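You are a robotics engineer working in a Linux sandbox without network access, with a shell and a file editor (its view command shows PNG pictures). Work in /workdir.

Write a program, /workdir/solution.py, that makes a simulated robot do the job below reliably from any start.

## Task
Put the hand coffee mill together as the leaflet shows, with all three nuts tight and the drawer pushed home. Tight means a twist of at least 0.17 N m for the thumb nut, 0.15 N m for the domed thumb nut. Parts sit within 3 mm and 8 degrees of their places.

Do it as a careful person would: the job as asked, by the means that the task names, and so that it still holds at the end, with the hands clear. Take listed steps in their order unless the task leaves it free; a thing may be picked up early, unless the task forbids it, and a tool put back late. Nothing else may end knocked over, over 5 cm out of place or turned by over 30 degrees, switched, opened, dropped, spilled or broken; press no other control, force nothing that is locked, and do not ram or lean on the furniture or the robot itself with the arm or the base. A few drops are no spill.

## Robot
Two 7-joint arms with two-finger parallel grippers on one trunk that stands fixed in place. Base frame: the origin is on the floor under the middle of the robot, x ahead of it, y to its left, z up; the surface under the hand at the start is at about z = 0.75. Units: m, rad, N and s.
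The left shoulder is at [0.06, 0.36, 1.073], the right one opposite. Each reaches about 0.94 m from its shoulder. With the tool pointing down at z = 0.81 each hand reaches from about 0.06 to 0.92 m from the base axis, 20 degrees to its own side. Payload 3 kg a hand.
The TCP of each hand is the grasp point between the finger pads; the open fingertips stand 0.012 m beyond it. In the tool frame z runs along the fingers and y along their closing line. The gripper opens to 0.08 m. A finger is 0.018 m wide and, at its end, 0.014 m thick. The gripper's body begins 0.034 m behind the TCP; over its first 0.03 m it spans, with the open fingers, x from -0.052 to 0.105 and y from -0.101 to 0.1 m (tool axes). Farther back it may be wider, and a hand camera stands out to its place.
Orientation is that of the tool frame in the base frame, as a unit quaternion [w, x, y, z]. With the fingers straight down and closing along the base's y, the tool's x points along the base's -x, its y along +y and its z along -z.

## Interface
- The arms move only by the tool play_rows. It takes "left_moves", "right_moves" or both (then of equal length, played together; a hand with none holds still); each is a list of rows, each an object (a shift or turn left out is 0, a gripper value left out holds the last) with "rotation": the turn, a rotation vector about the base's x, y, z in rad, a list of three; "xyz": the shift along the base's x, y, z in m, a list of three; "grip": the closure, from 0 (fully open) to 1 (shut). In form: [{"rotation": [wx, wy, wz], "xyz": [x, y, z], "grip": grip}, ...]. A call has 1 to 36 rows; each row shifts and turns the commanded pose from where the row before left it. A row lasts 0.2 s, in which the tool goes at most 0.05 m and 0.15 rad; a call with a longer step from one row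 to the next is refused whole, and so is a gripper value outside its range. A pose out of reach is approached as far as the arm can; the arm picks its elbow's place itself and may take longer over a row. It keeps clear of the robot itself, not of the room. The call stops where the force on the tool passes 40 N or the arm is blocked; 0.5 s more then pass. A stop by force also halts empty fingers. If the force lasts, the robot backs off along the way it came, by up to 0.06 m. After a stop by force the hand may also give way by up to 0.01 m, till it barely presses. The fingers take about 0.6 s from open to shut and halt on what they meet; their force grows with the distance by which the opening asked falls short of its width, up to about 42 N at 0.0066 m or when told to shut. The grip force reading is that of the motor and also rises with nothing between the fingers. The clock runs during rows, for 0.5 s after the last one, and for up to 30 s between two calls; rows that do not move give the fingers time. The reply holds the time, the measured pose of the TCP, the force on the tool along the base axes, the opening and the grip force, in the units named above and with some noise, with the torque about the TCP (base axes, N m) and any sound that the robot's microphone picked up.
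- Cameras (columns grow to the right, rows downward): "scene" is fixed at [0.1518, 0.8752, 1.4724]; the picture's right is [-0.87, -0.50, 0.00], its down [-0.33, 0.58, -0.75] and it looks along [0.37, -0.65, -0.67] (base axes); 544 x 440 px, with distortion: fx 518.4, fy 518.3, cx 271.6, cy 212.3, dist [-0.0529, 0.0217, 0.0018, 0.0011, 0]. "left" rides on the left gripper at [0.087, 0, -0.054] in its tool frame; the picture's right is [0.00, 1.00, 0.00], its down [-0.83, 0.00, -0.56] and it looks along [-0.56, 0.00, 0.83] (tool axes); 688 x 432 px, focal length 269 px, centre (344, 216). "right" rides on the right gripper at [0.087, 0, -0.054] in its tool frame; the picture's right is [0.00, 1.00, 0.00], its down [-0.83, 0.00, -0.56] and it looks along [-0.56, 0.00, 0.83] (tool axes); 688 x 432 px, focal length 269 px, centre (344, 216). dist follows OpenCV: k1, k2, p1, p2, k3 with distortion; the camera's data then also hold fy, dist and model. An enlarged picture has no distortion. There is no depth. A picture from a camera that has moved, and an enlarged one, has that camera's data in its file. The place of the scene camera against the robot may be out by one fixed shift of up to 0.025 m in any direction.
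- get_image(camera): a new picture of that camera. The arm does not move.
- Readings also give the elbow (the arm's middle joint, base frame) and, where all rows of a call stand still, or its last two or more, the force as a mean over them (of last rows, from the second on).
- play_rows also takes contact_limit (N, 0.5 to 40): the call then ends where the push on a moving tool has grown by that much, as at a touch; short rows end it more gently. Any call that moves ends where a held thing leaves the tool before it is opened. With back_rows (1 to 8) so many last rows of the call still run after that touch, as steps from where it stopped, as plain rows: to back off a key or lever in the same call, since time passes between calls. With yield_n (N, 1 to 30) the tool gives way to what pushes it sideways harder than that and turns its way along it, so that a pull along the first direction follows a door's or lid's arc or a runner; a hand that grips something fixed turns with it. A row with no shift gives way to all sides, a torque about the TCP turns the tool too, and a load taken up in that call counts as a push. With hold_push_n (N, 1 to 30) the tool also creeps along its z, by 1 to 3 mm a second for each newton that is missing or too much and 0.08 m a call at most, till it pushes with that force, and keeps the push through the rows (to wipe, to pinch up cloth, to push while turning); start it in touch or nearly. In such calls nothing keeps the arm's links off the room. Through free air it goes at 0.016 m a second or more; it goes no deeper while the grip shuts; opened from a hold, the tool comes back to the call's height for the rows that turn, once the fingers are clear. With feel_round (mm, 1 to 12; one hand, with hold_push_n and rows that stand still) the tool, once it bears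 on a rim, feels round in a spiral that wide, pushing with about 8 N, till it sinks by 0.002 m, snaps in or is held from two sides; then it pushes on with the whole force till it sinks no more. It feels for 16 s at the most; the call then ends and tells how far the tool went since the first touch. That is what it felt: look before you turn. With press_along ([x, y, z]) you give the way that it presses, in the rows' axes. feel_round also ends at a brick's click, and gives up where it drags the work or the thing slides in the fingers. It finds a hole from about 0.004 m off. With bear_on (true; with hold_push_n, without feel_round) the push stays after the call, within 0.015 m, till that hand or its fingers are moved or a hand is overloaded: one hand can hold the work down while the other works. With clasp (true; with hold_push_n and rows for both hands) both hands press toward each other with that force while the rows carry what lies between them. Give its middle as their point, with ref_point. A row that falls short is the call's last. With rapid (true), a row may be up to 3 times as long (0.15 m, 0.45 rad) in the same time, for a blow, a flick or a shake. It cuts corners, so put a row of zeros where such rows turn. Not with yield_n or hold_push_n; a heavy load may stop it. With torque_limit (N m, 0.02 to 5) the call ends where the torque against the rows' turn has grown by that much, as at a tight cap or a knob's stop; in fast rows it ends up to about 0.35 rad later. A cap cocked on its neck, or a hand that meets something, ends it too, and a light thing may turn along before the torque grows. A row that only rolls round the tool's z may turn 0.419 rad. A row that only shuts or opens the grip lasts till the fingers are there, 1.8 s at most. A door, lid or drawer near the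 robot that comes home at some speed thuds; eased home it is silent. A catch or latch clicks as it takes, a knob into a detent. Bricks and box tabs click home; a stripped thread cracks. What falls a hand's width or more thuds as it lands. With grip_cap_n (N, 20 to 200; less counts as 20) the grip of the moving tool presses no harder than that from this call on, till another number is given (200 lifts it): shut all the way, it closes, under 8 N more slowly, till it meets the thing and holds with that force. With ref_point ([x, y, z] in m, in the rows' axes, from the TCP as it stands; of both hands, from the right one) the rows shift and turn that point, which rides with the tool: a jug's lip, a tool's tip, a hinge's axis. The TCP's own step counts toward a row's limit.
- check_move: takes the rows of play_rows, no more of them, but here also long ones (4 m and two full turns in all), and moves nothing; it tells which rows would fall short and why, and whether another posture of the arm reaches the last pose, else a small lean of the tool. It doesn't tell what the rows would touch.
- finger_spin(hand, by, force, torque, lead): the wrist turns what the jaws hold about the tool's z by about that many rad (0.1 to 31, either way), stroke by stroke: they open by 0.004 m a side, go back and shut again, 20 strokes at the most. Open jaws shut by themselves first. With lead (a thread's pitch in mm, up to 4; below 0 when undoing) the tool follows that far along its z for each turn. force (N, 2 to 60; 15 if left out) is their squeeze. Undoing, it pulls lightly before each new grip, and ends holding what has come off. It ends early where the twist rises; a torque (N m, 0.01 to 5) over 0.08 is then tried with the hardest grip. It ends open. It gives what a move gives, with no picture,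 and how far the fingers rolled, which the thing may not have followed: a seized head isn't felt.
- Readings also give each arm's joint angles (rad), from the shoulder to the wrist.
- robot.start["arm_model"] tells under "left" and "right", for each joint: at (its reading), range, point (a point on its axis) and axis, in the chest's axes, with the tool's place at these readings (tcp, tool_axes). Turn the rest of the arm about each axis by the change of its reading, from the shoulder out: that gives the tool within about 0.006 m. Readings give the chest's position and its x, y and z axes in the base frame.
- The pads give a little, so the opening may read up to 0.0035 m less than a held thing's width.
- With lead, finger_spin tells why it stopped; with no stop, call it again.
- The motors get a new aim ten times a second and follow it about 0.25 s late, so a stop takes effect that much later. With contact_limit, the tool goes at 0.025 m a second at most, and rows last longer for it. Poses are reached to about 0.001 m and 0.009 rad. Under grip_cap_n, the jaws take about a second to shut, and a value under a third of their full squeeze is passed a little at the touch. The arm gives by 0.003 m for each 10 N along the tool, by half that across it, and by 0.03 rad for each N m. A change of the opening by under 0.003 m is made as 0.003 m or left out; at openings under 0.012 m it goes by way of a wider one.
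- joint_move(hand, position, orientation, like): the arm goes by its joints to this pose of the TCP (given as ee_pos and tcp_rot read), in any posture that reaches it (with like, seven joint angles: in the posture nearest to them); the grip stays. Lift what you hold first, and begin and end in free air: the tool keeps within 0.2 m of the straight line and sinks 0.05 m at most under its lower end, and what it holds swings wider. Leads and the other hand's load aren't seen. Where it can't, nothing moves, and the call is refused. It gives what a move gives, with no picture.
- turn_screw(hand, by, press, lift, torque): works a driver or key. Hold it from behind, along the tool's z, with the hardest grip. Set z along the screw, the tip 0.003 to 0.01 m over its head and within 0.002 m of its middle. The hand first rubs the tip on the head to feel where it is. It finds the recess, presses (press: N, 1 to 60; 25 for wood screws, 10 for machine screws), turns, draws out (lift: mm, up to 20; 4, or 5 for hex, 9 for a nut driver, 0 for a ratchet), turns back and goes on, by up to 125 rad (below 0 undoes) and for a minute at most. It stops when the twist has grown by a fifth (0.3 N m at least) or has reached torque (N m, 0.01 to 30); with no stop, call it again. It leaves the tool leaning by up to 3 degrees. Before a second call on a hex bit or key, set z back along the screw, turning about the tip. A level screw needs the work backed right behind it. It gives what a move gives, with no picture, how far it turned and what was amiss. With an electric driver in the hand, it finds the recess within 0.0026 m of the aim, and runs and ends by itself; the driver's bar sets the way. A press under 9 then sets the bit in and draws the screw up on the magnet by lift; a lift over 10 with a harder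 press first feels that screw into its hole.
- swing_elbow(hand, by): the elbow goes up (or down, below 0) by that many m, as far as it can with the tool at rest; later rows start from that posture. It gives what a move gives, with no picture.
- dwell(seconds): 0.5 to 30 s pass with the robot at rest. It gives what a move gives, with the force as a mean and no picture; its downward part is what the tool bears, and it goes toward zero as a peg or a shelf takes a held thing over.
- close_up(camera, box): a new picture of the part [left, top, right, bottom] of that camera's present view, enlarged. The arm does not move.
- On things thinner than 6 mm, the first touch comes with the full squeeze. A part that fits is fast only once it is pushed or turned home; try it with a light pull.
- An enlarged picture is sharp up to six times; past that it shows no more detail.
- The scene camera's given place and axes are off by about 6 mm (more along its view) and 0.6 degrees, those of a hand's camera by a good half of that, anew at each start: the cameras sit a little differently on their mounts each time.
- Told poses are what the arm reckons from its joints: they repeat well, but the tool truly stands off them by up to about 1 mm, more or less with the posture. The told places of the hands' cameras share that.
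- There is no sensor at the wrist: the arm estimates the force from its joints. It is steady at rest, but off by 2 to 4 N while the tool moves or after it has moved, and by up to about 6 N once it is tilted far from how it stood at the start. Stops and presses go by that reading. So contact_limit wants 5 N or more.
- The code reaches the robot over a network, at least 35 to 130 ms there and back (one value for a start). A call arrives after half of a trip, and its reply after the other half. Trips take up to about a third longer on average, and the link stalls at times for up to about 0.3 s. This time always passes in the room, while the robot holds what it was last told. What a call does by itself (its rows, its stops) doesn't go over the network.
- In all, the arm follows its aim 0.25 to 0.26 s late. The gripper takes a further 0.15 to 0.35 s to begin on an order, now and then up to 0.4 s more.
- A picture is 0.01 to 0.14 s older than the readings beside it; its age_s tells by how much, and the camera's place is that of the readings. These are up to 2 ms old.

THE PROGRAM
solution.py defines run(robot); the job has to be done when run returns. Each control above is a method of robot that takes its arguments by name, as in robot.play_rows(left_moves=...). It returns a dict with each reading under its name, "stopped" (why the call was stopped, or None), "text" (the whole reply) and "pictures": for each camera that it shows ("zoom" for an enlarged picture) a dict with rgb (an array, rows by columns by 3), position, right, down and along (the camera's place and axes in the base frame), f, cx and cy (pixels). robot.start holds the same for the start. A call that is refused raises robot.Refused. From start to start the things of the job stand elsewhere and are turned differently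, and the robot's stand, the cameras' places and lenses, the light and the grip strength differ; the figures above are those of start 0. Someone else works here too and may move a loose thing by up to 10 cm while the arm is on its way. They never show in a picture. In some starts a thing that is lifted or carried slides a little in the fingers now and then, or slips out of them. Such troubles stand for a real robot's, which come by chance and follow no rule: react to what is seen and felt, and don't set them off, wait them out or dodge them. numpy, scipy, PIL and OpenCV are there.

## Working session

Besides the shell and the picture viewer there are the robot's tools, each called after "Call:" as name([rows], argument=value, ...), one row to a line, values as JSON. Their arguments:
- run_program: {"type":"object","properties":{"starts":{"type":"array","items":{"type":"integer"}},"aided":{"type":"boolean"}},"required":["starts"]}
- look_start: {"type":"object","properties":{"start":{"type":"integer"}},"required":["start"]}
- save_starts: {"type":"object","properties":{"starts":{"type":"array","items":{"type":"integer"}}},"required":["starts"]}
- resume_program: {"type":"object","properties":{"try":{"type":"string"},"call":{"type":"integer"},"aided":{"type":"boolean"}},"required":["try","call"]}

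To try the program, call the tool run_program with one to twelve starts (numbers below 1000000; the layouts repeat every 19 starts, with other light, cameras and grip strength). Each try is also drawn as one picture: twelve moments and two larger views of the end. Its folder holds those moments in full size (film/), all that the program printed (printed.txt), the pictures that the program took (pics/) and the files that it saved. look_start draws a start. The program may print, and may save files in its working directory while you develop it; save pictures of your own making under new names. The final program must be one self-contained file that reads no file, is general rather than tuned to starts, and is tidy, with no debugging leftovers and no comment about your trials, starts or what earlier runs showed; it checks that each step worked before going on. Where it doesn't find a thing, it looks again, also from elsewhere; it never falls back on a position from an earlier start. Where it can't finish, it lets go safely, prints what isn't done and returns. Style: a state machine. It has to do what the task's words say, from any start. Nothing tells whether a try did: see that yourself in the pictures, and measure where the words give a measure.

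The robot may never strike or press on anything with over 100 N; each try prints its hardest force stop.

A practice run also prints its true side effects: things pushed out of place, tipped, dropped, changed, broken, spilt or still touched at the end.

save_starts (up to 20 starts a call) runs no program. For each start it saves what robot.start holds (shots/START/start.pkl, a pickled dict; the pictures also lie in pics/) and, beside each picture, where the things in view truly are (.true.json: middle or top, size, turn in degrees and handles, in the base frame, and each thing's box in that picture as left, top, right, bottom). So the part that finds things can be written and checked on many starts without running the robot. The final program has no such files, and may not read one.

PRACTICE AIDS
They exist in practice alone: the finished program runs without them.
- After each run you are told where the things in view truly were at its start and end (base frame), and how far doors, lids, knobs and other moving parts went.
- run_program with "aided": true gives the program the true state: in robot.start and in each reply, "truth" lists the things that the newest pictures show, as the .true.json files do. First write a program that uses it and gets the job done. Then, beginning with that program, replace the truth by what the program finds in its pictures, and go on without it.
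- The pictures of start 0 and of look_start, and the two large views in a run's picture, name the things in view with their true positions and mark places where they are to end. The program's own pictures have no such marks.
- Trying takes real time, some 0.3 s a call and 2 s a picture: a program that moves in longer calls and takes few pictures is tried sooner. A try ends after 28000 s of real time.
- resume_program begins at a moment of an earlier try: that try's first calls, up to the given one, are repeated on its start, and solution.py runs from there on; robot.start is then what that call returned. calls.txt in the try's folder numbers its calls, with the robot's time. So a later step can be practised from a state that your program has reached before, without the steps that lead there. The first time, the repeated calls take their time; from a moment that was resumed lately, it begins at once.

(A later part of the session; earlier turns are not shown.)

```bash
cd /workdir; cat dev/d_arm.py
```

```text
# --------------------------------------------------------------------------- the arms

DOWN = np.diag([-1.0, 1.0, -1.0])
CAMERA = pose((0.0866, 0, -0.0539), turn(-Y * 0.5975) @ turn(Z * math.pi / 2))
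SPAN = 0.08                 # the widest opening
TOUCH, FIRM = 8, 25         # the push, in N, at which a guarded move stops, and one that is to shift the mill

# The hand as boxes (lowest corner, highest corner) in the tool's axes, and the wrist behind it as a rod.
BODY = np.array([[(-22, -101, -60), (22, 101, -34)], [(-32, -104, -125), (32, 104, -60)],
                 [(-52, -25, -90), (-22, 25, -45)]]) * MM
CAMERA_BOXES = np.array([[(70, -16, -72), (106, 16, -35)], [(22, -8, -100), (70, 8, -62)]]) * MM
HULL = np.vstack([BODY, CAMERA_BOXES])
HULL_CORNERS = np.vstack([list(product(*box.T)) for box in HULL])
FINGER = np.array([[(-9.3, 0, -6.6), (9.3, 14.5, 12)], [(-10.5, 7, -16), (10.5, 21, -6.6)],
                   [(-10.8, 12, -34), (10.8, 28, -16)]]) * MM
WRIST = (-0.15 * Z, -0.23 * Z, 0.052)


class Dropped(Setback):
    """What the hand held has left it."""


class Refused(Setback):
    """The robot would not take a call."""


class Blocked(Setback):
    """An arm was stopped on its way."""


def stance(position, heading, lean=0.0):
    """A tool pose with a level closing line. With heading 0 the camera is on the robot's side of the hand;
    a lean above 0 raises the camera."""
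    return pose(position, turn(Z * heading) @ turn(Y * lean) @ DOWN)


def heading_of(tool):
    return math.atan2(-tool[0, 1], tool[1, 1])


def tip_drop(lean):
    """How far the lowest corner of a finger lies under the TCP."""
    return (12 * math.cos(lean) + 8 * abs(math.sin(lean))) * MM


def underside(tool):
    """The height of the highest surface that the hand can work on in this pose."""
    tips = tool[2, 3] - tip_drop(math.atan2(tool[2, 0], -tool[2, 2]))
    return min(tips + 1.5 * MM, carry(tool, HULL_CORNERS)[:, 2].min() - 4 * MM)


def finger_boxes(opening):
    finger = FINGER + Y * opening / 2
    return np.vstack([finger, np.sort(finger * (1, -1, 1), axis=1)])


def boxes_shape(boxes):
    shape = Shape(3.0)
    for box in boxes:
        shape.box(*box.T / MM, edges=False)
    return shape


def gap_to_boxes(points, boxes, enough=0.03):
    """The least distance from any of the points to any of the boxes, up to enough; below 0 inside one."""
    points = points[((points > boxes[:, 0].min(0) - enough) & (points < boxes[:, 1].max(0) + enough)).all(1)]
    for low, high in boxes:
        out = np.maximum(low - points, points - high)
        inmost = np.maximum(np.maximum(out[:, 0], out[:, 1]), out[:, 2])
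        near = inmost < enough
        gaps = np.linalg.norm(np.maximum(out[near], 0), axis=1) + np.minimum(inmost[near], 0)
        enough = gaps.min(initial=enough)
    return enough


def gap_to_rod(points, a, b, radius):
    share = np.clip((points - a) @ (b - a) / ((b - a) @ (b - a)), 0, 1)
    return np.linalg.norm(points - a - np.outer(share, b - a), axis=1).min(initial=1.0) - radius


def room(tool, opening, cloud, finger_weight=3):
    """How near the hand comes to the table and to a cloud; a gap at the fingers counts for more."""
    cloud = cloud[cloud[:, 2] > min(tool[2, 3], carry(tool, HULL_CORNERS)[:, 2].min()) - 0.045]
    cloud = carry(inverse(tool), cloud[((cloud - carry(tool, -0.1 * Z)) ** 2).sum(1) < 0.22 ** 2])
    return min(finger_weight * gap_to_boxes(cloud, finger_boxes(opening)), gap_to_boxes(cloud, HULL),
               gap_to_rod(cloud, *WRIST), carry(tool, HULL_CORNERS)[:, 2].min() - TABLE)


def between(start, end, swing=None, stride=0.04):
    """Poses along a straight way, the last of them its end; swing is the change of heading."""
    if swing is None:
        swing = wrap(heading_of(end) - heading_of(start))
    shift, rest = end[:3, 3] - start[:3, 3], turn_between(start, turn(-Z * swing) @ end[:3, :3])
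    count = math.ceil(max(np.linalg.norm(shift) / stride, (abs(swing) + np.linalg.norm(rest)) / 0.135, 1))
    return [pose(start[:3, 3] + s * shift, turn(Z * s * swing) @ turn(s * rest) @ start[:3, :3])
            for s in np.arange(1, count + 1) / count]


class Arm:
    """One arm: its readings, its joints' geometry, its camera, and the calls that move it."""

    def __init__(self, robot, side):
        self.robot, self.side = robot, side
        self.reading = robot.start
        model = robot.start["arm_model"][side]
        chest = pose(robot.start["chest position"], np.array(robot.start["chest axes"]).T)
        self.rest, self.limits = np.array(model["at"]), np.array(model["range"])
        self.pivots, self.axes = carry(chest, model["point"]), unit(np.array(model["axis"]) @ chest[:3, :3].T)
        self.handed = np.sign(self.axes[0, 2])      # the two arms are mirror images
        self.tool_at_rest = self.tool
        self.parking = stance((0.35, 0.55 if side == "left" else -0.45, 1.15), 0)
        self.mount = np.eye(4)          # the camera's true pose in the axes of its told pose
        self.calibrated = False
        self.white = self.view(robot.start["pictures"][side]).white

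    # ---- readings

    def read(self, name):
        return np.array(self.reading[f"{self.side}_{name}"])

    @property
    def tool(self):
        w, x, y, z = self.read("tcp_rot")
        return pose(self.read("ee_pos"), Rotation.from_quat([x, y, z, w]).as_matrix())

    @property
    def joints(self):
        return self.read("joint angles")

    @property
    def opening(self):
        return float(self.read("opening"))

    # ---- geometry

    def links(self, joints):
        """The tool's pose, and each joint's place and axis, at these angles."""
        rotation, shift, pivots, axes = np.eye(3), np.zeros(3), [], []
        for pivot, axis, angle in zip(self.pivots, self.axes, joints - self.rest):
            pivots.append(rotation @ pivot + shift)
            axes.append(rotation @ axis)
            rotation = rotation @ turn(axis * angle)
            shift = pivots[-1] - rotation @ pivot
        return pose(shift, rotation) @ self.tool_at_rest, np.array(pivots), np.array(axes)

    def bearing(self, position):
        x, y, _ = position - self.pivots[0]
        return math.atan2(y, x)

    def stretch(self, tool):
        """From the shoulder to the wrist, at a tool pose."""
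        return carry(tool, -0.207 * Z) - self.pivots[0]

    def within_reach(self, tool, *reached):
        """A tool pose, drawn toward the shoulder if it stretches the arm both far and more than some others do."""
        out, most = self.stretch(tool), max([0.79, *(np.linalg.norm(self.stretch(one)) for one in reached)])
        return shifted(tool, -unit(out) * max(np.linalg.norm(out) - most, 0))

    def aloft(self, tool):
        """A tool pose brought to the height of the shoulder, at an easy distance from it."""
        out = (tool[:3, 3] - self.pivots[0]) * (1, 1, 0)
        return pose(self.pivots[0] + unit(out) * np.clip(np.linalg.norm(out), 0.42, 0.55) + Z * 0.04, tool[:3, :3])

    def course(self, goal, swing, righted=False):
        """Poses that lead to a goal with this change of heading; if righted, the hand points straight down between."""
        if not righted:
            return between(self.tool, goal, swing, 0.03)
        here, there = (self.within_reach(stance(tool[:3, 3], heading_of(tool))) for tool in (self.tool, goal))
        legs = (self.tool, here, 0), (here, there, swing), (there, goal, 0)
        return [tool for leg in legs for tool in between(*leg, 0.03)]

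    def slack(self, joints):
        """How far the joints are from their limits, and the elbow from being straight."""
        return min((joints - self.limits[:, 0]).min(), (self.limits[:, 1] - joints).min(), joints[3] - 0.5)

    def droop(self, joints):
        """By what angle the elbow has swung from its highest place round the line from shoulder to wrist."""
        shoulder, elbow, wrist = self.links(joints)[1][[0, 3, 4]]
        return math.acos(np.clip(unit(np.cross(wrist - shoulder, Z)) @ unit(np.cross(wrist - shoulder, elbow - shoulder)), -1, 1))

    def _approach(self, target, joints, upright=0.0):
        """The joint angles one least step nearer to a tool pose, and how far off the tool was before it."""
        tool, pivots, axes = self.links(joints)
        error = np.r_[target[:3, 3] - tool[:3, 3], 0.3 * turn_between(tool, target)]
        jacobian = np.vstack([np.cross(axes, tool[:3, 3] - pivots).T, 0.3 * axes.T])
        wish = -upright * joints * (np.arange(7) == 2)
        step = wish + jacobian.T @ np.linalg.solve(jacobian @ jacobian.T + 1e-5 * np.eye(6), error - jacobian @ wish)
        return joints + step / max(1, np.abs(step).max() / 0.5), np.linalg.norm(error)

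    def solve(self, target):
        """Joint angles for a tool pose, elbow up and well inside the limits; None if there are none."""
        out = self.stretch(target)
        if np.linalg.norm(out) > 0.81:
            return None
        bearing, middle = math.atan2(out[1], out[0]), self.limits[6].mean()
        joints = np.array([self.handed * bearing, 0.2, 0, 2.0, 0, 1.0, self.handed * (bearing - heading_of(target))])
        for count in range(16):
            joints, error = self._approach(target, joints, 0.5)
            if count > 2 and error < 0.5 * MM:
                joints[6] = middle + wrap(joints[6] - middle)
                return joints if self.slack(joints) > 0.2 and abs(joints[2]) < 0.7 and abs(joints[4]) < 1.7 else None
        return None

    def track(self, poses):
        """The joint angles that the arm will take along these poses; None if it cannot follow them freely."""
        joints = self.joints
        track = [joints]
        least = min(0.06, self.slack(joints) - 0.02)
        for target in poses:
            for _ in range(7):
                joints, error = self._approach(target, joints)
                if error < 2 * MM:
                    break
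            if error > 2 * MM or self.slack(joints) < least:
                return None
            track.append(joints)
        return track

    def forearm(self, joints):
        """The forearm as rods (one end, other end, radius); it meets the wrist from one side."""
        _, pivots, axes = self.links(joints)
        wrist, back, side = pivots[4], -self.handed * axes[4], self.handed * axes[5]
        return [(wrist, wrist + 0.08 * side, 0.052), (wrist + 0.085 * side, wrist + 0.06 * side + 0.2 * back, 0.042),
                (wrist + 0.23 * back, pivots[3], 0.066)]

    def forearm_room(self, joints, cloud):
        cloud = cloud[cloud[:, 2] > TABLE + 0.04][::3]
        return min(min(gap_to_rod(cloud, a, b, radius), min(a[2], b[2]) - radius - TABLE - 0.04)
                   for a, b, radius in self.forearm(joints))

    def cloud(self, tool, joints, opening):
        """Points over the hand, the wrist and the forearm."""
        ball = unit(np.array([way for way in product((-2, -1, 0, 1, 2), repeat=3) if max(np.abs(way)) == 2]))
        rods = [(carry(tool, WRIST[0]), carry(tool, WRIST[1]), WRIST[2]), *self.forearm(joints)]
        balls = [centre + radius * ball for a, b, radius in rods for centre in np.linspace(a, b, 5)]
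        return np.vstack([carry(tool, boxes_shape([*finger_boxes(opening), *HULL]).cloud), *balls])

    # ---- calls

    def call(self, name, **arguments):
        try:
            reply = getattr(self.robot, name)(**arguments)
        except self.robot.Refused as refusal:
            raise Refused(f"{name} was refused: {refusal}")
        if f"{self.side}_ee_pos" in reply:
            self.reading = reply
        if "left the tool" in (reply.get("stopped") or ""):
            raise Dropped("the part slipped out of the fingers")
        return reply

    def play(self, rows, guard=None):
        """Plays rows. With a guard (N) a touch ends them quietly; otherwise any stop is a setback."""
        options = {"contact_limit": guard} if guard else {}
        for i in range(0, len(rows), 36):
            stopped = self.call("play_rows", **{f"{self.side}_moves": rows[i:i + 36]}, **options)["stopped"]
            if stopped and guard:
                return
            if stopped:
                raise Blocked(f"the {self.side} arm was stopped: {stopped}")

    def follow(self, poses, opening=None, guard=None):
        poses = [self.tool, *poses]
        rows = [{"xyz": (b[:3, 3] - a[:3, 3]).tolist(), "rotation": turn_between(a, b).tolist()}
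                for a, b in zip(poses[:-1], poses[1:])]
        if opening is not None:
            rows = rows or [{}]
            rows[len(rows) // 3].update(self.grip_row(opening))
        self.play(rows, guard)

    def retrace(self, trail):
        """Goes back along the poses on which the arm has got stuck, as it does near the robot's own body."""
        gaps = [apart(tool, self.tool) + 0.2 * np.linalg.norm(turn_between(tool, self.tool)) for tool in trail]
        back = trail[:max(np.argmin(gaps), 1)][::-1]
        self.follow(between(self.tool, back[0]) + back[1:])
        self.raise_elbow()

    def go(self, target):
        self.follow(between(self.tool, target, stride=0.02))

    def shift(self, shift):
        self.go(shifted(self.tool, shift))

    def settle(self, target):
        """Goes to a pose nearby and takes up what the arm falls short of it."""
        for _ in range(3):
            if apart(self.tool, target) > 0.25 * MM or np.linalg.norm(turn_between(self.tool, target)) > 0.005:
                self.go(target)

    def feel(self, target, guard=TOUCH):
        """Goes slowly to a pose, or till it touches something; returns how far it fell short."""
        way = unit(target[:3, 3] - self.tool[:3, 3])
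        self.follow(between(self.tool, target, stride=5 * MM), guard=guard)
        return (target[:3, 3] - self.tool[:3, 3]) @ way

    def wriggle(self, target, way):
        """Presses along a way and feels round till the load sinks in; returns how far it then is from a pose."""
        self.call("play_rows", **{f"{self.side}_moves": [{}, {}]}, hold_push_n=TOUCH, feel_round=3, press_along=way.tolist())
        return (target[:3, 3] - self.tool[:3, 3]) @ way

    def swing_to(self, target):
        joints = self.solve(target)
        if joints is None:
            raise Refused("the pose is out of reach")
        x, y, z, w = Rotation.from_matrix(target[:3, :3]).as_quat().tolist()
        self.call("joint_move", hand=self.side, position=target[:3, 3].tolist(), orientation=[w, x, y, z],
                  like=joints.tolist())

    def change_posture(self, target):
        """If the hand is high over everything, takes it by the joints to a pose, if need be by way of a plain one."""
        if self.tool[2, 3] > TABLE + 0.33:
            try:
                self.swing_to(target)
            except Refused:
                self.swing_to(stance(self.tool[:3, 3], self.bearing(self.tool[:3, 3])))
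                self.swing_to(target)

    def raise_elbow(self):
        if self.droop(self.joints) > 0.35:
            self.call("swing_elbow", hand=self.side, by=0.3)

    def stroke_rows(self, sweep, width, opening):
        """Rows that grip a knurled head as hard as the fingers can, turn it clockwise, let go and turn back."""
        count = math.ceil(sweep / 0.38)
        there, back = ([{"rotation": [0, 0, way * sweep / count]}] * count for way in (-1, 1))
        return [self.grip_row(width - 7 * MM), *there, self.grip_row(opening), *back]

    def withstands(self, torque):
        """Whether the knurled head between the fingers takes this twist without turning on."""
        reply = self.call("finger_spin", hand=self.side, by=0.7, force=60, torque=torque, lead=PITCH / MM)
        if reply["stopped"] and "torque asked" not in reply["stopped"]:
            raise Setback(f"the stroke was stopped: {reply['stopped']}")
        return bool(reply["stopped"]) and abs(reply["fingers rolled"]) < 0.3

    @staticmethod
    def grip_row(opening):
        return {"grip": float(np.clip(1 - opening / SPAN, 0, 1))}

    def grip(self, opening):
        self.play([self.grip_row(opening)])

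    def look(self, points=None):
        """A picture of the hand's camera, enlarged round the points if there are any."""
        if points is None:
            picture = self.call("get_image", camera=self.side)["pictures"][self.side]
        else:
            lens = self.robot.start["pictures"][self.side]
            size = np.array(lens["rgb"].shape[1::-1])
            seen = carry(inverse(self.tool @ CAMERA @ self.mount), points)
            pixels = [lens["cx"], lens["cy"]] + lens["f"] * seen[:, :2] / np.maximum(seen[:, 2:], 0.01)
            pixels = np.clip(pixels, 0, size)
            half = size / 2 * np.clip((np.ptp(pixels, axis=0) / size).max(), 1 / 6, 0.99)
            middle = np.clip((pixels.min(0) + pixels.max(0)) / 2, half, size - half)
            box = [int(round(edge)) for edge in (*(middle - half), *(middle + half))]
            picture = self.call("close_up", camera=self.side, box=box)["pictures"]["zoom"]
        return self.view(picture)

    def view(self, picture):
        view = View(picture, self.mount)
        view.screens = [(boxes_shape([*finger_boxes(self.opening), BODY[0]]), self.tool)]
        return view
```

```bash
cd /workdir; sed -n 1,330p dev/f_plan.py
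```

```text
# --------------------------------------------------------------------------- planning

LEANS = (0, 0.3, -0.3, 0.55, -0.45, 0.8, 0.9)
HOVER = 45 * MM             # how far over a grasp the hand stops to look
RUN_UP = 20 * MM            # how far before the drawer's knob it begins its push
OUTLOOK = 90 * MM           # how far over that place it has both the drawer and the case in view
RISE, CLEAR = 20 * MM, 30 * MM      # how far it rises with a part that it has taken, and from one that it has let go
SKIM = 1.2 * MM             # how near the fingertips go to what a part lies on
LEAST_ROOM, AMPLE_ROOM = 3 * MM, 15 * MM
CAUTIONS = (1, 0.5, 0.2)    # the shares of these margins that are tried in turn
TO_TAKE, TO_LET_GO = 13 * MM, 9 * MM        # how much wider than a part the fingers open
SCREW_OPENING, KNOB_OPENING = 33 * MM, 30 * MM
DRAWER_LANE = np.array([[(-48, -234, 5), (48, -64, 60)]]) * MM
FAIR_SWEEP, LEAST_SWEEP = 0.85, 0.3         # of one stroke on a nut, rad
# How the case may wander on the table while the nuts are tightened.
DRIFTS = [np.r_[6 * MM * shift, 0.07 * side * Z] for shift, side in ((X, 1), (-Y, 1), (Y, -1), (-X, -1))]
SHUNT = 25 * MM             # how far the mill is pushed at a time to get at a part beside it
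STAND_OFF = 0.1             # from how far the second hand comes in to stop the crank
KNOB_ROOM = 0.5             # and how far round the mill from the crank's knob it has to do so, rad

# A hand's hold on a part: the tool's pose in the part's axes, and the width between the fingers.
Hold = namedtuple("Hold", "arm part grip width")
# A part's way from a hold to a goal, which is its entry on the mill or else a place on the table.
Move = namedtuple("Move", "hold goal fitting")
# A push on a part with the shut fingers, from one tool pose to another.
Shove = namedtuple("Shove", "arm part start end")


def first(findings):
    return next(filter(None, findings), None)


def lowest(shape, frame):
    return (shape.cloud @ frame[2, :3]).min() + frame[2, 3]


def grasps(part, frame, fitting):
    """The grips on a part that lies at a frame, as (cost, grip, width), the cheapest first."""
    found, floor = [], lowest(part.shape, frame) + SKIM
    for number, pinch in enumerate(part.pinches):
        if fitting and not pinch.fits:
            continue
        if pinch.closings is not None:
            closings = [frame[:3, :3] @ closing for closing in pinch.closings]
        elif abs(frame[2, 2]) > 0.95:
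            closings = [frame[:3, :3] @ level(2 * math.pi * k / ROUND) for k in range(ROUND)]
        else:
            closings = [side * unit(np.cross(frame[:3, 2], Z)) for side in (-1, 1)]
        x, y, z = carry(frame, np.array(pinch.centre) * MM)
        for closing, lean, deeper in product(closings, LEANS, (0, 4)):
            tip = z - (pinch.depth + deeper) * MM
            if abs(closing[2]) < 0.3 and not (deeper and (tip < floor - 2 * MM or frame[2, 2] > 0.95)):
                tool = stance((x, y, max(tip, floor) + tip_drop(lean)), math.atan2(-closing[0], closing[1]), lean)
                found.append(((12 * abs(lean) + 0.5 * number) * MM, inverse(frame) @ tool, pinch.width * MM))
    return sorted(found, key=lambda entry: entry[0])


def rough_grasps(part, frame):
    """Grips from any side on whatever of a part lies between the pads; they only serve to get it out of a corner."""
    cloud = carry(frame, part.shape.cloud)
    x, y, z = cloud.mean(0)
    for lean, k in product(LEANS, range(ROUND)):
        tool = stance((x, y, max(z - 6 * MM, cloud[:, 2].min() + SKIM) + tip_drop(lean)), 2 * math.pi * k / ROUND, lean)
        inside = carry(inverse(tool), cloud)
        across = inside[((inside > FINGER[0, 0]) & (inside < FINGER[0, 1]))[:, ::2].all(1), 1]
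        if len(across) and np.ptp(across) < SPAN - TO_LET_GO:
            grip = inverse(frame) @ tool @ pose(Y * (across.min() + across.max()) / 2)
            yield (12 * abs(lean) + 20) * MM + 0.3 * np.ptp(across), grip, np.ptp(across)


def least_room(start, end, opening, cloud):
    """The hand's least room on a straight way, which is tried more closely if there is little."""
    for stride in (16.1 * MM, 5.4 * MM):
        gap = min(room(tool, opening, cloud) for tool in between(start, end, stride=stride))
        if not 0 < gap < 8 * MM:
            break
    return gap


def straddles(part, frame, tool, width):
    """Whether the open hand can come down over a part and close on nothing but the place meant."""
    cloud = carry(inverse(tool) @ frame, part.shape.cloud)
    return (gap_to_boxes(cloud, finger_boxes(width + 1.5 * MM), MM) > 0
            and gap_to_boxes(cloud, HULL, 4 * MM) > 2.5 * MM
            and all(gap_to_boxes(cloud - tool[2, :3] * rise, finger_boxes(min(width + TO_TAKE, SPAN)), MM) > 0.3 * MM
                    for rise in (0, 10 * MM, 25 * MM)))


def toppled(shape, rotation, axis):
    """How a shape that is let go in this orientation comes to lie, rolling about a level axis; None if in doubt."""
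    angles = np.radians(np.arange(-120, 121, 2))
    ups = np.array([rotation.T @ turn(-axis * angle) @ Z for angle in angles])
    heights = -((shape.cloud - shape.cloud.mean(0)) @ ups.T).min(0)
    ends = []
    for i in (len(angles) // 2 - 2, len(angles) // 2 + 2):
        while 0 < i < len(angles) - 1 and min(heights[i - 1], heights[i + 1]) < heights[i]:
            i += 1 if heights[i + 1] < heights[i - 1] else -1
        ends.append(angles[i])
    return turn(axis * ends[0]) @ rotation if abs(ends[0] - ends[1]) < 0.05 else None


def covered(points, cloud, margin):
    """Which points lie beside a cloud, seen from above, and not much higher than it."""
    near = cKDTree(cloud[:, :2]).query(points[:, :2], distance_upper_bound=margin)[0] < margin
    return near & (points[:, 2] < cloud[:, 2].max() + 0.06)


def longest_run(flags):
    """The start and the length of the longest run of true flags round a circle."""
    best = (0, 0)
    for start in range(len(flags)):
        length = next((k for k in range(len(flags)) if not flags[(start + k) % len(flags)]), len(flags))
        best = max(best, (length, start))
    return best[::-1]


class Bench:
    """What is known of the table top, and the ways that the arms can take over it."""

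    def __init__(self, left, right):
        self.left, self.right = self.arms = left, right
        self.parts = mill_parts()
        self.case, self.spindle, self.ring, self.hopper, *self.nuts, self.collar, self.crank, self.dome, self.drawer = \
            self.parts
        self.bottles = []
        self.fixed = np.zeros((0, 3))       # everything on the table that is no part of the mill
        self.cruise = 0                     # the least height of a way, raised when a hand has met something unseen
        self.kept_side = math.nan           # the side of the mill that the crank's knob has to leave free
        self.caution = 1                    # see CAUTIONS

    def other(self, arm):
        return self.right if arm is self.left else self.left

    def safest(self, search):
        """The first thing that a search comes up with, under ever smaller margins; None if there is none."""
        for self.caution in CAUTIONS:
            found = first(search())
            if found:
                return found
        self.caution = 1
        return None

    def bulk(self, part, frame):
        """A cloud over a part. Under the mounted crank it reaches down, as no hand can get past it to go there."""
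        cloud = carry(frame, part.shape.cloud)
        drops = (0.04, 0.08) if part is self.crank and frame[2, 3] > TABLE + 0.14 else ()
        return np.vstack([cloud, *(cloud[::3] - Z * drop for drop in drops)])

    def cloud(self, *without):
        there = (part for part in self.parts if part.frame is not None and part not in without)
        return np.vstack([self.fixed, *(self.bulk(part, part.frame) for part in there)])

    def seen(self):
        return [part for part in self.parts + self.bottles if part.known]

    def loose(self):
        return [part for part in self.parts if part.known and not part.mounted and part is not self.case]

    def raise_skyline(self, points):
        """Takes those points of a relief for fixed things that lie on no known part."""
        for part in self.seen():
            points = points[~covered(points, part.cloud, 20 * MM)]
        bottles = (carry(bottle.frame, bottle.shape.cloud * (1.2, 1.2, 1.03)) for bottle in self.bottles)
        self.fixed = np.vstack([skyline(points), *bottles])

    def note(self, part, frame):
        """Takes note of where a part lies; what was taken for a fixed thing there is that part."""
        if part is self.case:
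            self.place_case(frame)
        part.frame, part.known = frame, True
        self.fixed = self.fixed[~covered(self.fixed, part.cloud, 12 * MM)]

    def clear_round(self, part):
        """Forgets the low fixed things that seem to hem a part in: the skyline is coarse, and fingers feel their way."""
        self.fixed = self.fixed[~covered(self.fixed, part.cloud, 35 * MM) | (self.fixed[:, 2] > TABLE + 0.045)]

    def place_case(self, frame):
        for part in self.parts:
            if part.mounted:
                part.frame = frame @ inverse(self.case.frame) @ part.frame
        self.case.frame = frame

    def entries(self, part):
        """The poses, all alike, in which a part can enter the mill."""
        entry, count = self.case.frame @ part.entry, part.symmetry
        if part is self.crank:
            entry, count = pose(entry[:3, 3], yaw=yaw_of(self.spindle.frame)), 4
        return [entry @ pose(yaw=2 * math.pi * k / count) for k in range(count)]

    def nearest_entry(self, part):
        return min(self.entries(part), key=lambda entry: np.linalg.norm(turn_between(part.frame, entry)))

    def way(self, part):
        return self.case.frame[:3, :3] @ part.way

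    def home(self, part):
        """The pose of a part that has been screwed or pushed on from its entry."""
        return shifted(self.case.frame @ part.entry, -self.way(part) * part.rest_of_way * MM)

    def on_way(self, part, frame):
        """The upright pose on a part's way into the mill that is nearest to a frame."""
        place, way = inverse(self.case.frame) @ frame, np.array(part.way)
        position = part.entry[:3, 3] + way * ((place - part.entry)[:3, 3] @ way)
        return self.case.frame @ pose(position, yaw=yaw_of(place))

    def hanging(self, frame):
        """The drawer's pose once it has tipped from a frame over the plinth's edge, as it does if too little is in."""
        return pivoted(frame, carry(self.case.frame, np.array([0, -73.5, 12]) * MM), self.case.frame[:3, 0] * 0.15)

    def admit(self, part):
        """Counts a part as mounted if it was seen at its entry or on its way home from there, and tells whether so."""
        place = inverse(self.case.frame) @ part.frame
        off, way = place[:3, 3] - part.entry[:3, 3], np.array(part.way)
        beside, short = (15 * MM, 66 * MM) if part is self.drawer else (3 * MM, part.slack + 1 * MM)
        part.mounted = bool(part.known and np.linalg.norm(np.cross(off, way)) < beside and tilt_of(place) < 0.25
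                            and -(part.rest_of_way + 3) * MM < off @ way < short)
        if part.mounted:
            part.done = not part.rest_of_way
            part.frame = shifted(self.on_way(part, part.frame), -self.way(part) * (off @ way if part.done else 0))
        return part.mounted

    # ---- taking and placing

    def ease(self, arm, tools, opening, cloud):
        """A score for the room and the reach of an arm along these tool poses and up from the last of them; None
        if it lacks either."""
        gap, hand = room(tools[0], opening, cloud), carry(tools[0], [0 * Z, WRIST[1]])
        others = (self.other(arm).parking[:3, 3], self.other(arm).pivots[0])
        if gap < self.caution * LEAST_ROOM or cKDTree(hand[:, :2]).query(np.array(others)[:, :2])[0].min() < 0.27:
            return None
        slack = 0.6
        for tool in tools:
            joints = arm.solve(tool)
            if joints is None or arm.forearm_room(joints, cloud) < self.caution * AMPLE_ROOM:
                return None
            slack = min(slack, arm.slack(joints))
        legs = zip(tools, [*tools[1:], shifted(tools[-1], Z * 0.064)])
        if any(least_room(*leg, opening, cloud) < self.caution * LEAST_ROOM for leg in legs):
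            return None
        return min(gap, AMPLE_ROOM) + 10 * MM * slack

    def taking(self, hold, frame, cloud):
        tool = frame @ hold.grip
        tried = any(apart(tool, other) < 5 * MM and np.allclose(tool, other, atol=0.2) for other in hold.part.spoilt)
        if tried or not straddles(hold.part, frame, tool, hold.width):
            return None
        return self.ease(hold.arm, [tool, shifted(tool, Z * HOVER)], min(hold.width + TO_TAKE, SPAN), cloud)

    def holds(self, arms, part, cloud, anyhow=False):
        """The holds in which these arms can take a part where it lies, each with its score."""
        grips = [*grasps(part, part.frame, False), *(rough_grasps(part, part.frame) if anyhow else ())]
        for arm, (cost, grip, width) in product(arms, grips):
            hold = Hold(arm, part, grip, width)
            ease = self.taking(hold, part.frame, cloud)
            if ease is not None:
                yield hold, ease - cost

    def landing(self, hold, cloud, scores):
        """The best entry for a held part, with its score; scores keeps what was worked out before."""
        back, best = self.way(hold.part) * hold.part.gates[0] * MM, (None, None)
        for entry in self.entries(hold.part):
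            tool = entry @ hold.grip
            if tool[2, 2] > -0.1 or hold.part is self.crank and abs(wrap(yaw_of(entry) - self.kept_side)) < KNOB_ROOM + 0.1:
                continue
            key = (hold.arm.side, *np.round(tool[:3] * [30, 30, 30, 1000]).astype(int).flat)
            if key not in scores:
                tools = [shifted(tool, way) for way in (0 * Z, Z * CLEAR, back + Z * CLEAR, back)]
                scores[key] = self.ease(hold.arm, tools, hold.width + TO_LET_GO, cloud)
            if scores[key] is not None and (best[0] is None or scores[key] > best[0]):
                best = scores[key], entry
        return best

    def direct(self, arm, part, frame, scores, any_will_do=False):
        """The best move that takes a part from a frame straight onto the mill, if there is one."""
        cloud, best = self.cloud(part), (-math.inf, None)
        for cost, grip, width in grasps(part, frame, True):
            if 2 * (AMPLE_ROOM + 6 * MM) - cost <= best[0] or (any_will_do and best[1]):
                break
            hold = Hold(arm, part, grip, width)
            there, entry = self.landing(hold, cloud, scores)
            here = None if there is None else self.taking(hold, frame, cloud)
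            if here is not None:
                swing = abs(wrap(heading_of(entry @ grip) - heading_of(frame @ grip)))
                best = max(best, (here + there - cost - 0.3 * MM * swing, Move(hold, entry, True)), key=lambda e: e[0])
        return best[1]

    def free_spots(self, near, cloud):
        """A few places on the table, well apart, with much room about them and not far from a point."""
        grid = np.array(list(product(np.arange(0.38, 0.72, 0.02), np.arange(-0.1, 0.66, 0.02))))
        gaps = cKDTree(cloud[:, :2]).query(grid)[0]
        spots = []
        for i in np.argsort(0.12 * np.linalg.norm(grid - near[:2], axis=1) - np.minimum(gaps, 0.16)):
            if len(spots) < 4 and all(np.linalg.norm(grid[i] - spot) > 0.09 for spot in spots):
                spots.append(grid[i])
        return spots

    @staticmethod
    def lay_down(hold):
        """The lean at which a held part is best put on the table, and how it then comes to lie at heading 0."""
        shape, up, best = hold.part.shape, hold.grip[2, :3], (math.inf, None, None)
        for lean in (math.atan2(up[0], -up[2]), *np.arange(-0.59, 1.2, 0.07)):
            tool = stance((0, 0, 0), 0, lean)
            frame = tool @ inverse(hold.grip)
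            drop = max(lowest(shape, frame) - underside(tool), 0)
            lying = toppled(shape, frame[:3, :3], Y) if drop < 12 * MM and abs(lean) < 1.2 else None
            if lying is not None:
                tilt = math.acos(np.clip(abs(lying[2, 2]) if hold.part.reversible else lying[2, 2], -1, 1))
                fall = np.linalg.norm(turn_between(frame, lying))
                cost = tilt + 0.4 * fall + 3 * max(fall - 0.7, 0) + drop / (20 * MM) + 0.6 * max(abs(lean) - 0.9, 0)
                best = min(best, (cost, lean, lying), key=lambda entry: entry[0])
        return best

    def set_downs(self, hold, spots, cloud, heading):
        """Places on the table for a held part, as (its pose when let go, its pose at rest)."""
        _, lean, lying = self.lay_down(hold)
        shape = hold.part.shape
        for spot, swing in product(spots if lean is not None else (), sorted(np.arange(-6, 6) * math.pi / 6, key=abs)):
            poses = []
            for frame in (stance((0, 0, 0), 0, lean) @ inverse(hold.grip), pose(rotation=lying)):
                frame = pose(yaw=heading + swing) @ frame
                poses.append(shifted(frame, [*spot - hold.part.middle(frame)[:2], TABLE - lowest(shape, frame)]))
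            poses[0] = shifted(poses[0], Z * max(TABLE - underside(poses[0] @ hold.grip), 0))
            tool = poses[0] @ hold.grip
            if (gap_to_boxes(carry(inverse(poses[0]), cloud), shape.bounds[None]) > AMPLE_ROOM
                    and self.ease(hold.arm, [tool, shifted(tool, Z * HOVER)], hold.width + TO_LET_GO, cloud)):
                yield poses

    def staged(self, arm, part, suits):
```

```bash
cd /workdir; sed -n 331,630p dev/f_plan.py
```

```text
        """A move that puts a part on the table in a pose that suits a test, and as upright as it can."""
        cloud = self.cloud(part)
        holds = sorted(self.holds([arm], part, cloud), key=lambda entry: 0.15 * self.lay_down(entry[0])[0] - entry[1])
        spots = self.free_spots(part.middle(), cloud)
        for hold, _ in holds[:6]:
            for goal, lying in islice(self.set_downs(hold, spots, cloud, heading_of(part.frame @ hold.grip)), 16):
                if suits(lying):
                    return Move(hold, goal, False)
        return None

    def rights(self, hold):
        """Whether a part can be put down from a hold a good deal more upright than it lies."""
        lying = self.lay_down(hold)[2]
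        return lying is not None and tilt_of(lying) < tilt_of(hold.part.frame) - 0.5

    def aside(self, part, *spared):
        """A move that takes a loose part to a free place, away from the spared clouds too."""
        cloud = self.cloud(part)
        spots = self.free_spots(part.middle(), np.vstack([self.cloud(), *spared]))
        for hold, _ in sorted(self.holds(self.arms, part, cloud, True), key=lambda entry: -entry[1]):
            for goal, _ in self.set_downs(hold, spots, np.vstack([cloud, *spared]), heading_of(part.frame @ hold.grip)):
                return Move(hold, goal, False)
        return None

    def built(self, part):
        """A cloud over the fixed things and over the mill as it will stand when a part's turn comes."""
        frame, earlier = self.case.frame, self.parts[1:self.parts.index(part)]
        near = self.fixed[np.linalg.norm(self.fixed - frame[:3, 3], axis=1) < 0.7]
        places = [(one, frame @ one.entry) for one in earlier]
        if part is self.dome:
            places += [(self.crank, frame @ self.crank.entry @ pose(yaw=k * math.pi / 4)) for k in range(1, 8)]
        return np.vstack([near, self.case.cloud, *(self.bulk(*place) for place in places)])

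    def barred(self, part, stage):
        """Whether the mill, built up to a stage, keeps both hands from a part where it lies."""
        return (apart(part.frame, self.case.frame) < 0.3 and not any(self.holds(self.arms, part, self.built(stage)))
                and any(self.holds(self.arms, part, self.fixed)))

    def onward(self, part):
        """A move that fits a part, or else one that lays it down in a better way; None if there is none."""
        def nearer(lying):
            return (tilt_of(lying) < tilt_of(part.frame) - 0.5
                    or any(self.direct(arm, part, lying, scores, True) for arm in self.arms))

        def rightable(lying):
            return any(self.taking(hold, lying, cloud) for hold in righting)

        cloud, scores = self.cloud(part), {}
        move = (first(self.direct(arm, part, part.frame, scores) for arm in self.arms)
                or first(self.staged(arm, part, nearer) for arm in self.arms))
        if move is None and tilt_of(part.frame) > 0.5:
            holds = (Hold(arm, part, *grasp[1:]) for arm in self.arms for grasp in grasps(part, part.frame, False))
            righting = [hold for hold in holds if self.rights(hold)]
            move = first(self.staged(arm, part, rightable) for arm in self.arms)
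        return move

    def hindrances(self, part):
        """The loose parts but for which a part could be moved onward."""
        near = {other: other.frame for other in self.loose() if other is not part
                and min(np.linalg.norm(other.middle() - one.middle()) for one in (part, self.case)) < 0.25}
        for other in near:
            other.frame = None
        move = near and self.onward(part)
        for other, frame in near.items():
            other.frame = frame
        return [other for other in near if move and (self.taking(move.hold, part.frame, other.cloud) is None
                                                     or move.fitting and not self.landing(move.hold, other.cloud, {})[0])]

    def moves(self, part):
        """Moves that serve to bring a part to its place, the better kinds first; None for a kind that has none."""
        if self.caution == CAUTIONS[-1]:
            self.clear_round(part)
        if part in (self.spindle, self.hopper):
            yield from (self.aside(other) for other in self.loose() if other is not part and self.barred(other, other))
        yield self.onward(part)
        yield from map(self.aside, self.hindrances(part))
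        place = part.middle()
        if self.caution < 1 and np.linalg.norm(self.free_spots(place, self.cloud(part))[0] - place[:2]) > 0.05:
            yield self.aside(part)

    def strokes(self, part, own, cloud, aim, shift):
        """The shoves by which shut fingers, and no more of the hand, move a part with its own cloud by a shift."""
        for lean, arm, heading in product(LEANS, self.arms, np.arange(12) * math.pi / 6):
            tool = stance(aim + Z * tip_drop(lean), heading, lean)
            starts = (shifted(tool, -unit(shift) * back) for back in np.arange(0.012, 0.13, 0.004))
            start = next((one for one in starts if gap_to_boxes(carry(inverse(one), own), finger_boxes(0)) > 4 * MM), None)
            if start is not None and gap_to_boxes(carry(inverse(start), own), HULL) > 10 * MM:
                end = shifted(start, shift + unit(shift) * 5 * MM)
                if (self.ease(arm, [start, shifted(start, Z * HOVER)], 0, np.vstack([cloud, own]))
                        and self.ease(arm, [start, end], 0, cloud)):
                    yield Shove(arm, part, start, end)

    def mill_shoves(self, part):
        """Shoves that push the mill, by the edge of its top, away from a part on the table that it hems in."""
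        frame, mill = self.case.frame, [self.case, *(one for one in self.parts if one.mounted)]
        x, y, _ = carry(inverse(frame), part.middle())
        way = -level(yaw_of(frame) + round(2 * math.atan2(y, x) / math.pi) * math.pi / 2)
        ahead = carry(inverse(shifted(frame, way * SHUNT)), self.fixed)
        if (lowest(part.shape, part.frame) < TABLE + 5 * MM and gap_to_boxes(ahead, self.case.shape.bounds[None]) > 5 * MM
                and any(self.holds(self.arms, part, self.cloud(part, *mill)))
                and not any(self.holds(self.arms, part, self.cloud(part)))):
            yield from self.strokes(self.case, np.vstack([self.bulk(one, one.frame) for one in mill]), self.cloud(*mill),
                                    carry(frame, Z * (LID - 14) * MM) - way * 0.07, way * SHUNT)

    def shoves(self, part):
        """Shoves that get a part free of the mill, or else push its upper half: toward a free place, across its
        length, and so as to tip it onto its foot."""
        yield from self.mill_shoves(part)
        own, cloud = part.cloud, self.cloud(part)
        foot, top = own[:, 2].min(), own[:, 2].max()
        aim = np.array([*own[own[:, 2] > (foot + top) / 2, :2].mean(0), (foot + top) / 2 - 2 * MM])
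        wish = 0.04 * unit(np.array([*self.free_spots(aim, cloud)[0], aim[2]]) - aim) - (top - foot) * part.frame[:3, 2]
        length, beside = (0.045 if foot < TABLE + 0.02 else 0.02), cKDTree(cloud[cloud[:, 2] > foot + 5 * MM])
        for way in sorted(map(level, np.arange(16) * math.pi / 8), key=lambda way: -way @ wish - np.ptp(own @ np.cross(Z, way))):
            gaps = [beside.query(own + way * share * length)[0].min() for share in (0, 0.5, 1)]
            if min(gaps) >= min(gaps[0] - 1 * MM, 10 * MM):
                yield from self.strokes(part, own, cloud, aim, way * length)

    # ---- screwing and pushing

    @staticmethod
    def screw_tool(part, position, heading):
        pinch = part.pinches[0]
        return stance(position + Z * ((pinch.centre[2] - pinch.depth) * MM + tip_drop(0)), heading)

    def window(self, part, cloud, least, need=6 * MM):
        """The heading at which a stroke on a nut begins and how far it can go from there; None if too little."""
        home, step, flags, need = self.home(part)[:3, 3], 2 * math.pi / 42, [], self.caution * need
        for k in range(42):
            tool = self.screw_tool(part, home, -k * step)
            joints = self.left.solve(tool) if room(tool, SCREW_OPENING, cloud) > need else None
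            flags.append(joints is not None and self.left.forearm_room(joints, cloud) > 0.7 * need)
        start, length = longest_run(flags)
        sweep = min((length - 1) * step, 1.8)
        return (-(start + (length - 1) / 2) * step + sweep / 2, sweep) if sweep > least else None

    def brakes(self, cloud, least=FAIR_SWEEP):
        """Poses in which the right hand's shut fingers stand in the way of the crank's knob, each with its side
        of the mill and the domed nut's window beside that hand."""
        centre = carry(self.case.frame, Z * 0.168)
        towards = self.right.bearing(centre) + math.pi
        for aside, lean in product((0, 0.3, -0.3, 0.6, -0.6, 0.9, -0.9, 1.2), (-1.0, -1.2, -0.8)):
            side = towards + aside
            tool = stance(centre + 0.085 * level(side) + Z * tip_drop(lean), side + math.pi, lean)
            if self.ease(self.right, [tool, tool @ pose(-Z * STAND_OFF)], 0, cloud):
                other = self.right.cloud(tool, self.right.solve(tool), 0)
                other = other[other[:, 2] > centre[2] + 0.02]
                window = self.window(self.dome, np.vstack([cloud, other]), least, 22 * MM)
                if window:
                    yield tool, side, *window

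    def pusher(self, cloud):
        """An arm, and the pose in which its shut fingers touch the knob of the drawer when that is home."""
        knob = self.home(self.drawer) @ pose(DRAWER_KNOB)
        back = self.way(self.drawer) * (self.drawer.rest_of_way * MM + RUN_UP)
        for arm, lean in product((self.left, self.right), (-0.45, 0.85)):
            tool = stance((0, 0, 0), -math.copysign(math.pi / 2, lean), lean)
            tool = knob @ shifted(tool, -carry(tool, (math.copysign(9.3, lean) * MM, 0, 12 * MM)))
            if self.ease(arm, [tool, shifted(tool, back), shifted(tool, back + Z * OUTLOOK)], 0, cloud):
                return arm, tool
        return None

    # ---- the case's place

    def can_land(self, part):
        """Whether some hold on the upright part would bring it onto the mill when its turn comes."""
        cloud, upright, scores = self.built(part), pose(Z * TABLE), {}
        return any(self.landing(Hold(arm, part, grip, width), cloud, scores)[0] for arm in self.arms
                   for _, grip, width in grasps(part, upright, True) if straddles(part, upright, upright @ grip, width))

    def workable(self, frame, *leaving):
        """Whether every later step has room and is within reach with the case at this frame, once some parts are
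        leaving its way."""
        if gap_to_boxes(carry(inverse(frame), self.fixed), DRAWER_LANE) < 4 * MM:
            return False
        before, self.case.frame = self.case.frame, frame
        answer = (all(self.window(nut, self.built(nut), FAIR_SWEEP) for nut in self.nuts)
                  and self.pusher(self.built(self.drawer)) and any(self.brakes(self.built(self.crank)))
                  and all(self.can_land(part) for part in (self.drawer, self.ring, self.hopper))
                  and not any(self.barred(part, self.spindle) for part in self.loose() if part not in leaving))
        self.case.frame = before
        return bool(answer)

    def roomy(self, frame, margin, *leaving):
        """Whether the case's place stays workable however the case may wander, with this margin."""
        return all(self.workable(nudged(frame, margin * drift), *leaving) for drift in (np.zeros(6), *DRIFTS))

    def shunts(self):
        """Places to which the bare case can go without passing over a fixed thing, each with the loose parts that
        lie in its way; the least troublesome first."""
        start, loose = self.case.frame, self.loose()
        outline = self.case.shape.cloud[self.case.shape.cloud[:, 2] == 0]
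        outline = outline[np.abs(outline).max(1) > 0.07][::2]
        clouds = [self.fixed, *(part.cloud for part in loose)]
        owners = np.repeat(np.arange(len(clouds) + 1), [*map(len, clouds), 1])
        tree, found = cKDTree(np.vstack(clouds)[:, :2]), []
        for x, y, swing in product(*start[:2, 3, None] + np.arange(-0.3, 0.31, 0.03), np.radians(range(-180, 180, 15))):
            if x > 0.38 and 0 < y < 0.5:
                goal = pose((x, y, TABLE), yaw=yaw_of(start) + swing)
                cost = apart(start, goal) + 0.06 * abs(swing)
                swept = np.vstack([carry(frame, outline) for frame in between(start, goal, swing, 0.015)])[:, :2]
                met = {*owners[tree.query(swept, distance_upper_bound=8 * MM)[1]],
                       *owners[tree.query(swept[-len(outline):], distance_upper_bound=22 * MM)[1]]}
                if 0 not in met:
                    in_way = [part for i, part in enumerate(loose) if i + 1 in met]
                    found.append((cost + 0.15 * len(in_way), goal, in_way))
        return [entry[1:] for entry in sorted(found, key=lambda entry: entry[0])]

    def relocation(self):
        """The next move that serves to bring the bare case to a workable place."""
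        case, cloud = self.case, self.cloud(self.case)
        holds = [hold for hold, _ in islice(self.holds([self.left], case, cloud), 8)]
        for goal, in_way in self.shunts():
            if not self.roomy(goal, 1.3, *in_way):
                continue
            for hold in holds:
                tool = goal @ hold.grip
                if self.ease(self.left, [tool, shifted(tool, Z * HOVER)], hold.width + TO_LET_GO, cloud):
                    lane = (carry(frame, case.shape.cloud) for frame in between(case.frame, goal))
                    move = self.aside(in_way[0], *lane) if in_way else Move(hold, goal, False)
                    if move:
                        return move
                    break
        return None

    # ---- ways through the air

    def viewpoints(self, arm, target, radius, heading, leans):
        """Tool poses near a heading whose camera has the ball of this radius round a target in plain sight."""
        cloud = self.cloud()
        around = cloud[np.linalg.norm(cloud - target, axis=1) > radius + 0.02]
        for aside, lean in product(sorted(np.arange(-8, 8) * math.pi / 8, key=abs), leans):
            for distance in 1.2 * radius + np.array([0.15, 0.21, 0.28]):
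                tool = stance((0, 0, 0), heading + aside, lean)
                tool = shifted(tool, target - carry(tool @ CAMERA, Z * distance))
                if (gap_to_rod(around, target, (tool @ CAMERA)[:3, 3], 4 * MM) > 0
                        and room(tool, SPAN, cloud, 1) > 22 * MM and self.ease(arm, [tool], SPAN, cloud)):
                    yield tool
                    break

    @staticmethod
    def passable(tool, opening, cloud, hold):
        """Whether a hand and its load, if any, keep well clear of the table and of a cloud."""
        if room(tool, opening, cloud, 1) < (AMPLE_ROOM if hold else 22 * MM):
            return False
        if hold is None:
            return tool[2, 3] > TABLE + 0.035
        frame, shape = tool @ inverse(hold.grip), hold.part.shape
        return (lowest(shape, frame) > TABLE + 12 * MM
                and gap_to_boxes(carry(inverse(frame), cloud), shape.bounds[None]) > 12 * MM)

    def path(self, arm, course, opening, cloud, hold):
        """A course, raised so that it leads a hand over everything; a load is kept low."""
        start, *_, goal = poses = [arm.tool, *course]
        heights = [max(min(start[2, 3], goal[2, 3]) if hold else tool[2, 3], self.cruise) for tool in poses]
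        for i, tool in enumerate(poses):
            while heights[i] < TABLE + 0.5 and not self.passable(at_height(tool, heights[i]), opening, cloud, hold):
                heights[i] += 0.008
        heights = np.array([max(heights[max(i - 1, 0):i + 2]) for i in range(len(poses))])
        heights[[0, -1]] = np.maximum(heights[[0, -1]], (start[2, 3], goal[2, 3]))
        heights = np.minimum(np.maximum.accumulate(heights), np.maximum.accumulate(heights[::-1])[::-1])
        raised = [arm.within_reach(at_height(tool, z), start, goal) for tool, z in zip(poses, heights)]
        way = [start]
        for tool in (*raised, goal):
            if not np.allclose(tool, way[-1], atol=1e-5):
                way += between(way[-1], tool, stride=0.045 if len(way) > 1 else 0.02)
        return way[1:]

    def detours(self, hold, goal):
        """Tool poses beside the mill, if the straight way to a goal off its axis would lead a load over it."""
        centre, cloud = self.case.frame[:3, 3] * (1, 1, 0), self.cloud(hold.part)
        start, end = (hold.part.middle(tool @ inverse(hold.grip)) * (1, 1, 0) - centre for tool in (hold.arm.tool, goal))
        radius = min(np.linalg.norm(start), np.linalg.norm(end), 0.17) - 0.02
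        if radius > 0.03 and gap_to_rod(np.zeros((1, 3)), start, end, radius) < 0:
            side = unit(unit(start) + unit(end))
            for way, out, rise in product((side, -side), (0.06, 0.09), (0.01, 0.04)):
                beside = shifted(goal, way * (radius + out) - end + Z * rise)
                if (beside[0, 3] > NEAR_EDGE + 0.1 and self.passable(beside, hold.width, cloud, hold)
                        and self.ease(hold.arm, [beside], hold.width, cloud)):
                    yield beside

    def route(self, arm, goal, righted, opening, cloud, hold):
        """A path that the arm can follow in a good posture, turning either way round; None if there is none."""
        short = wrap(heading_of(goal) - heading_of(arm.tool))
        for swing in (short, short - math.copysign(2 * math.pi, short)):
            course = arm.course(goal, swing, righted)
            if arm.track(course):
                way = self.path(arm, course, opening, cloud, hold)
                track = arm.track(way)
                if (track and arm.droop(track[-1]) < 0.7 and abs(track[-1][2]) < 1.1
                        and all(arm.forearm_room(joints, cloud) > 0 for joints in track)):
                    return way
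        return None
```

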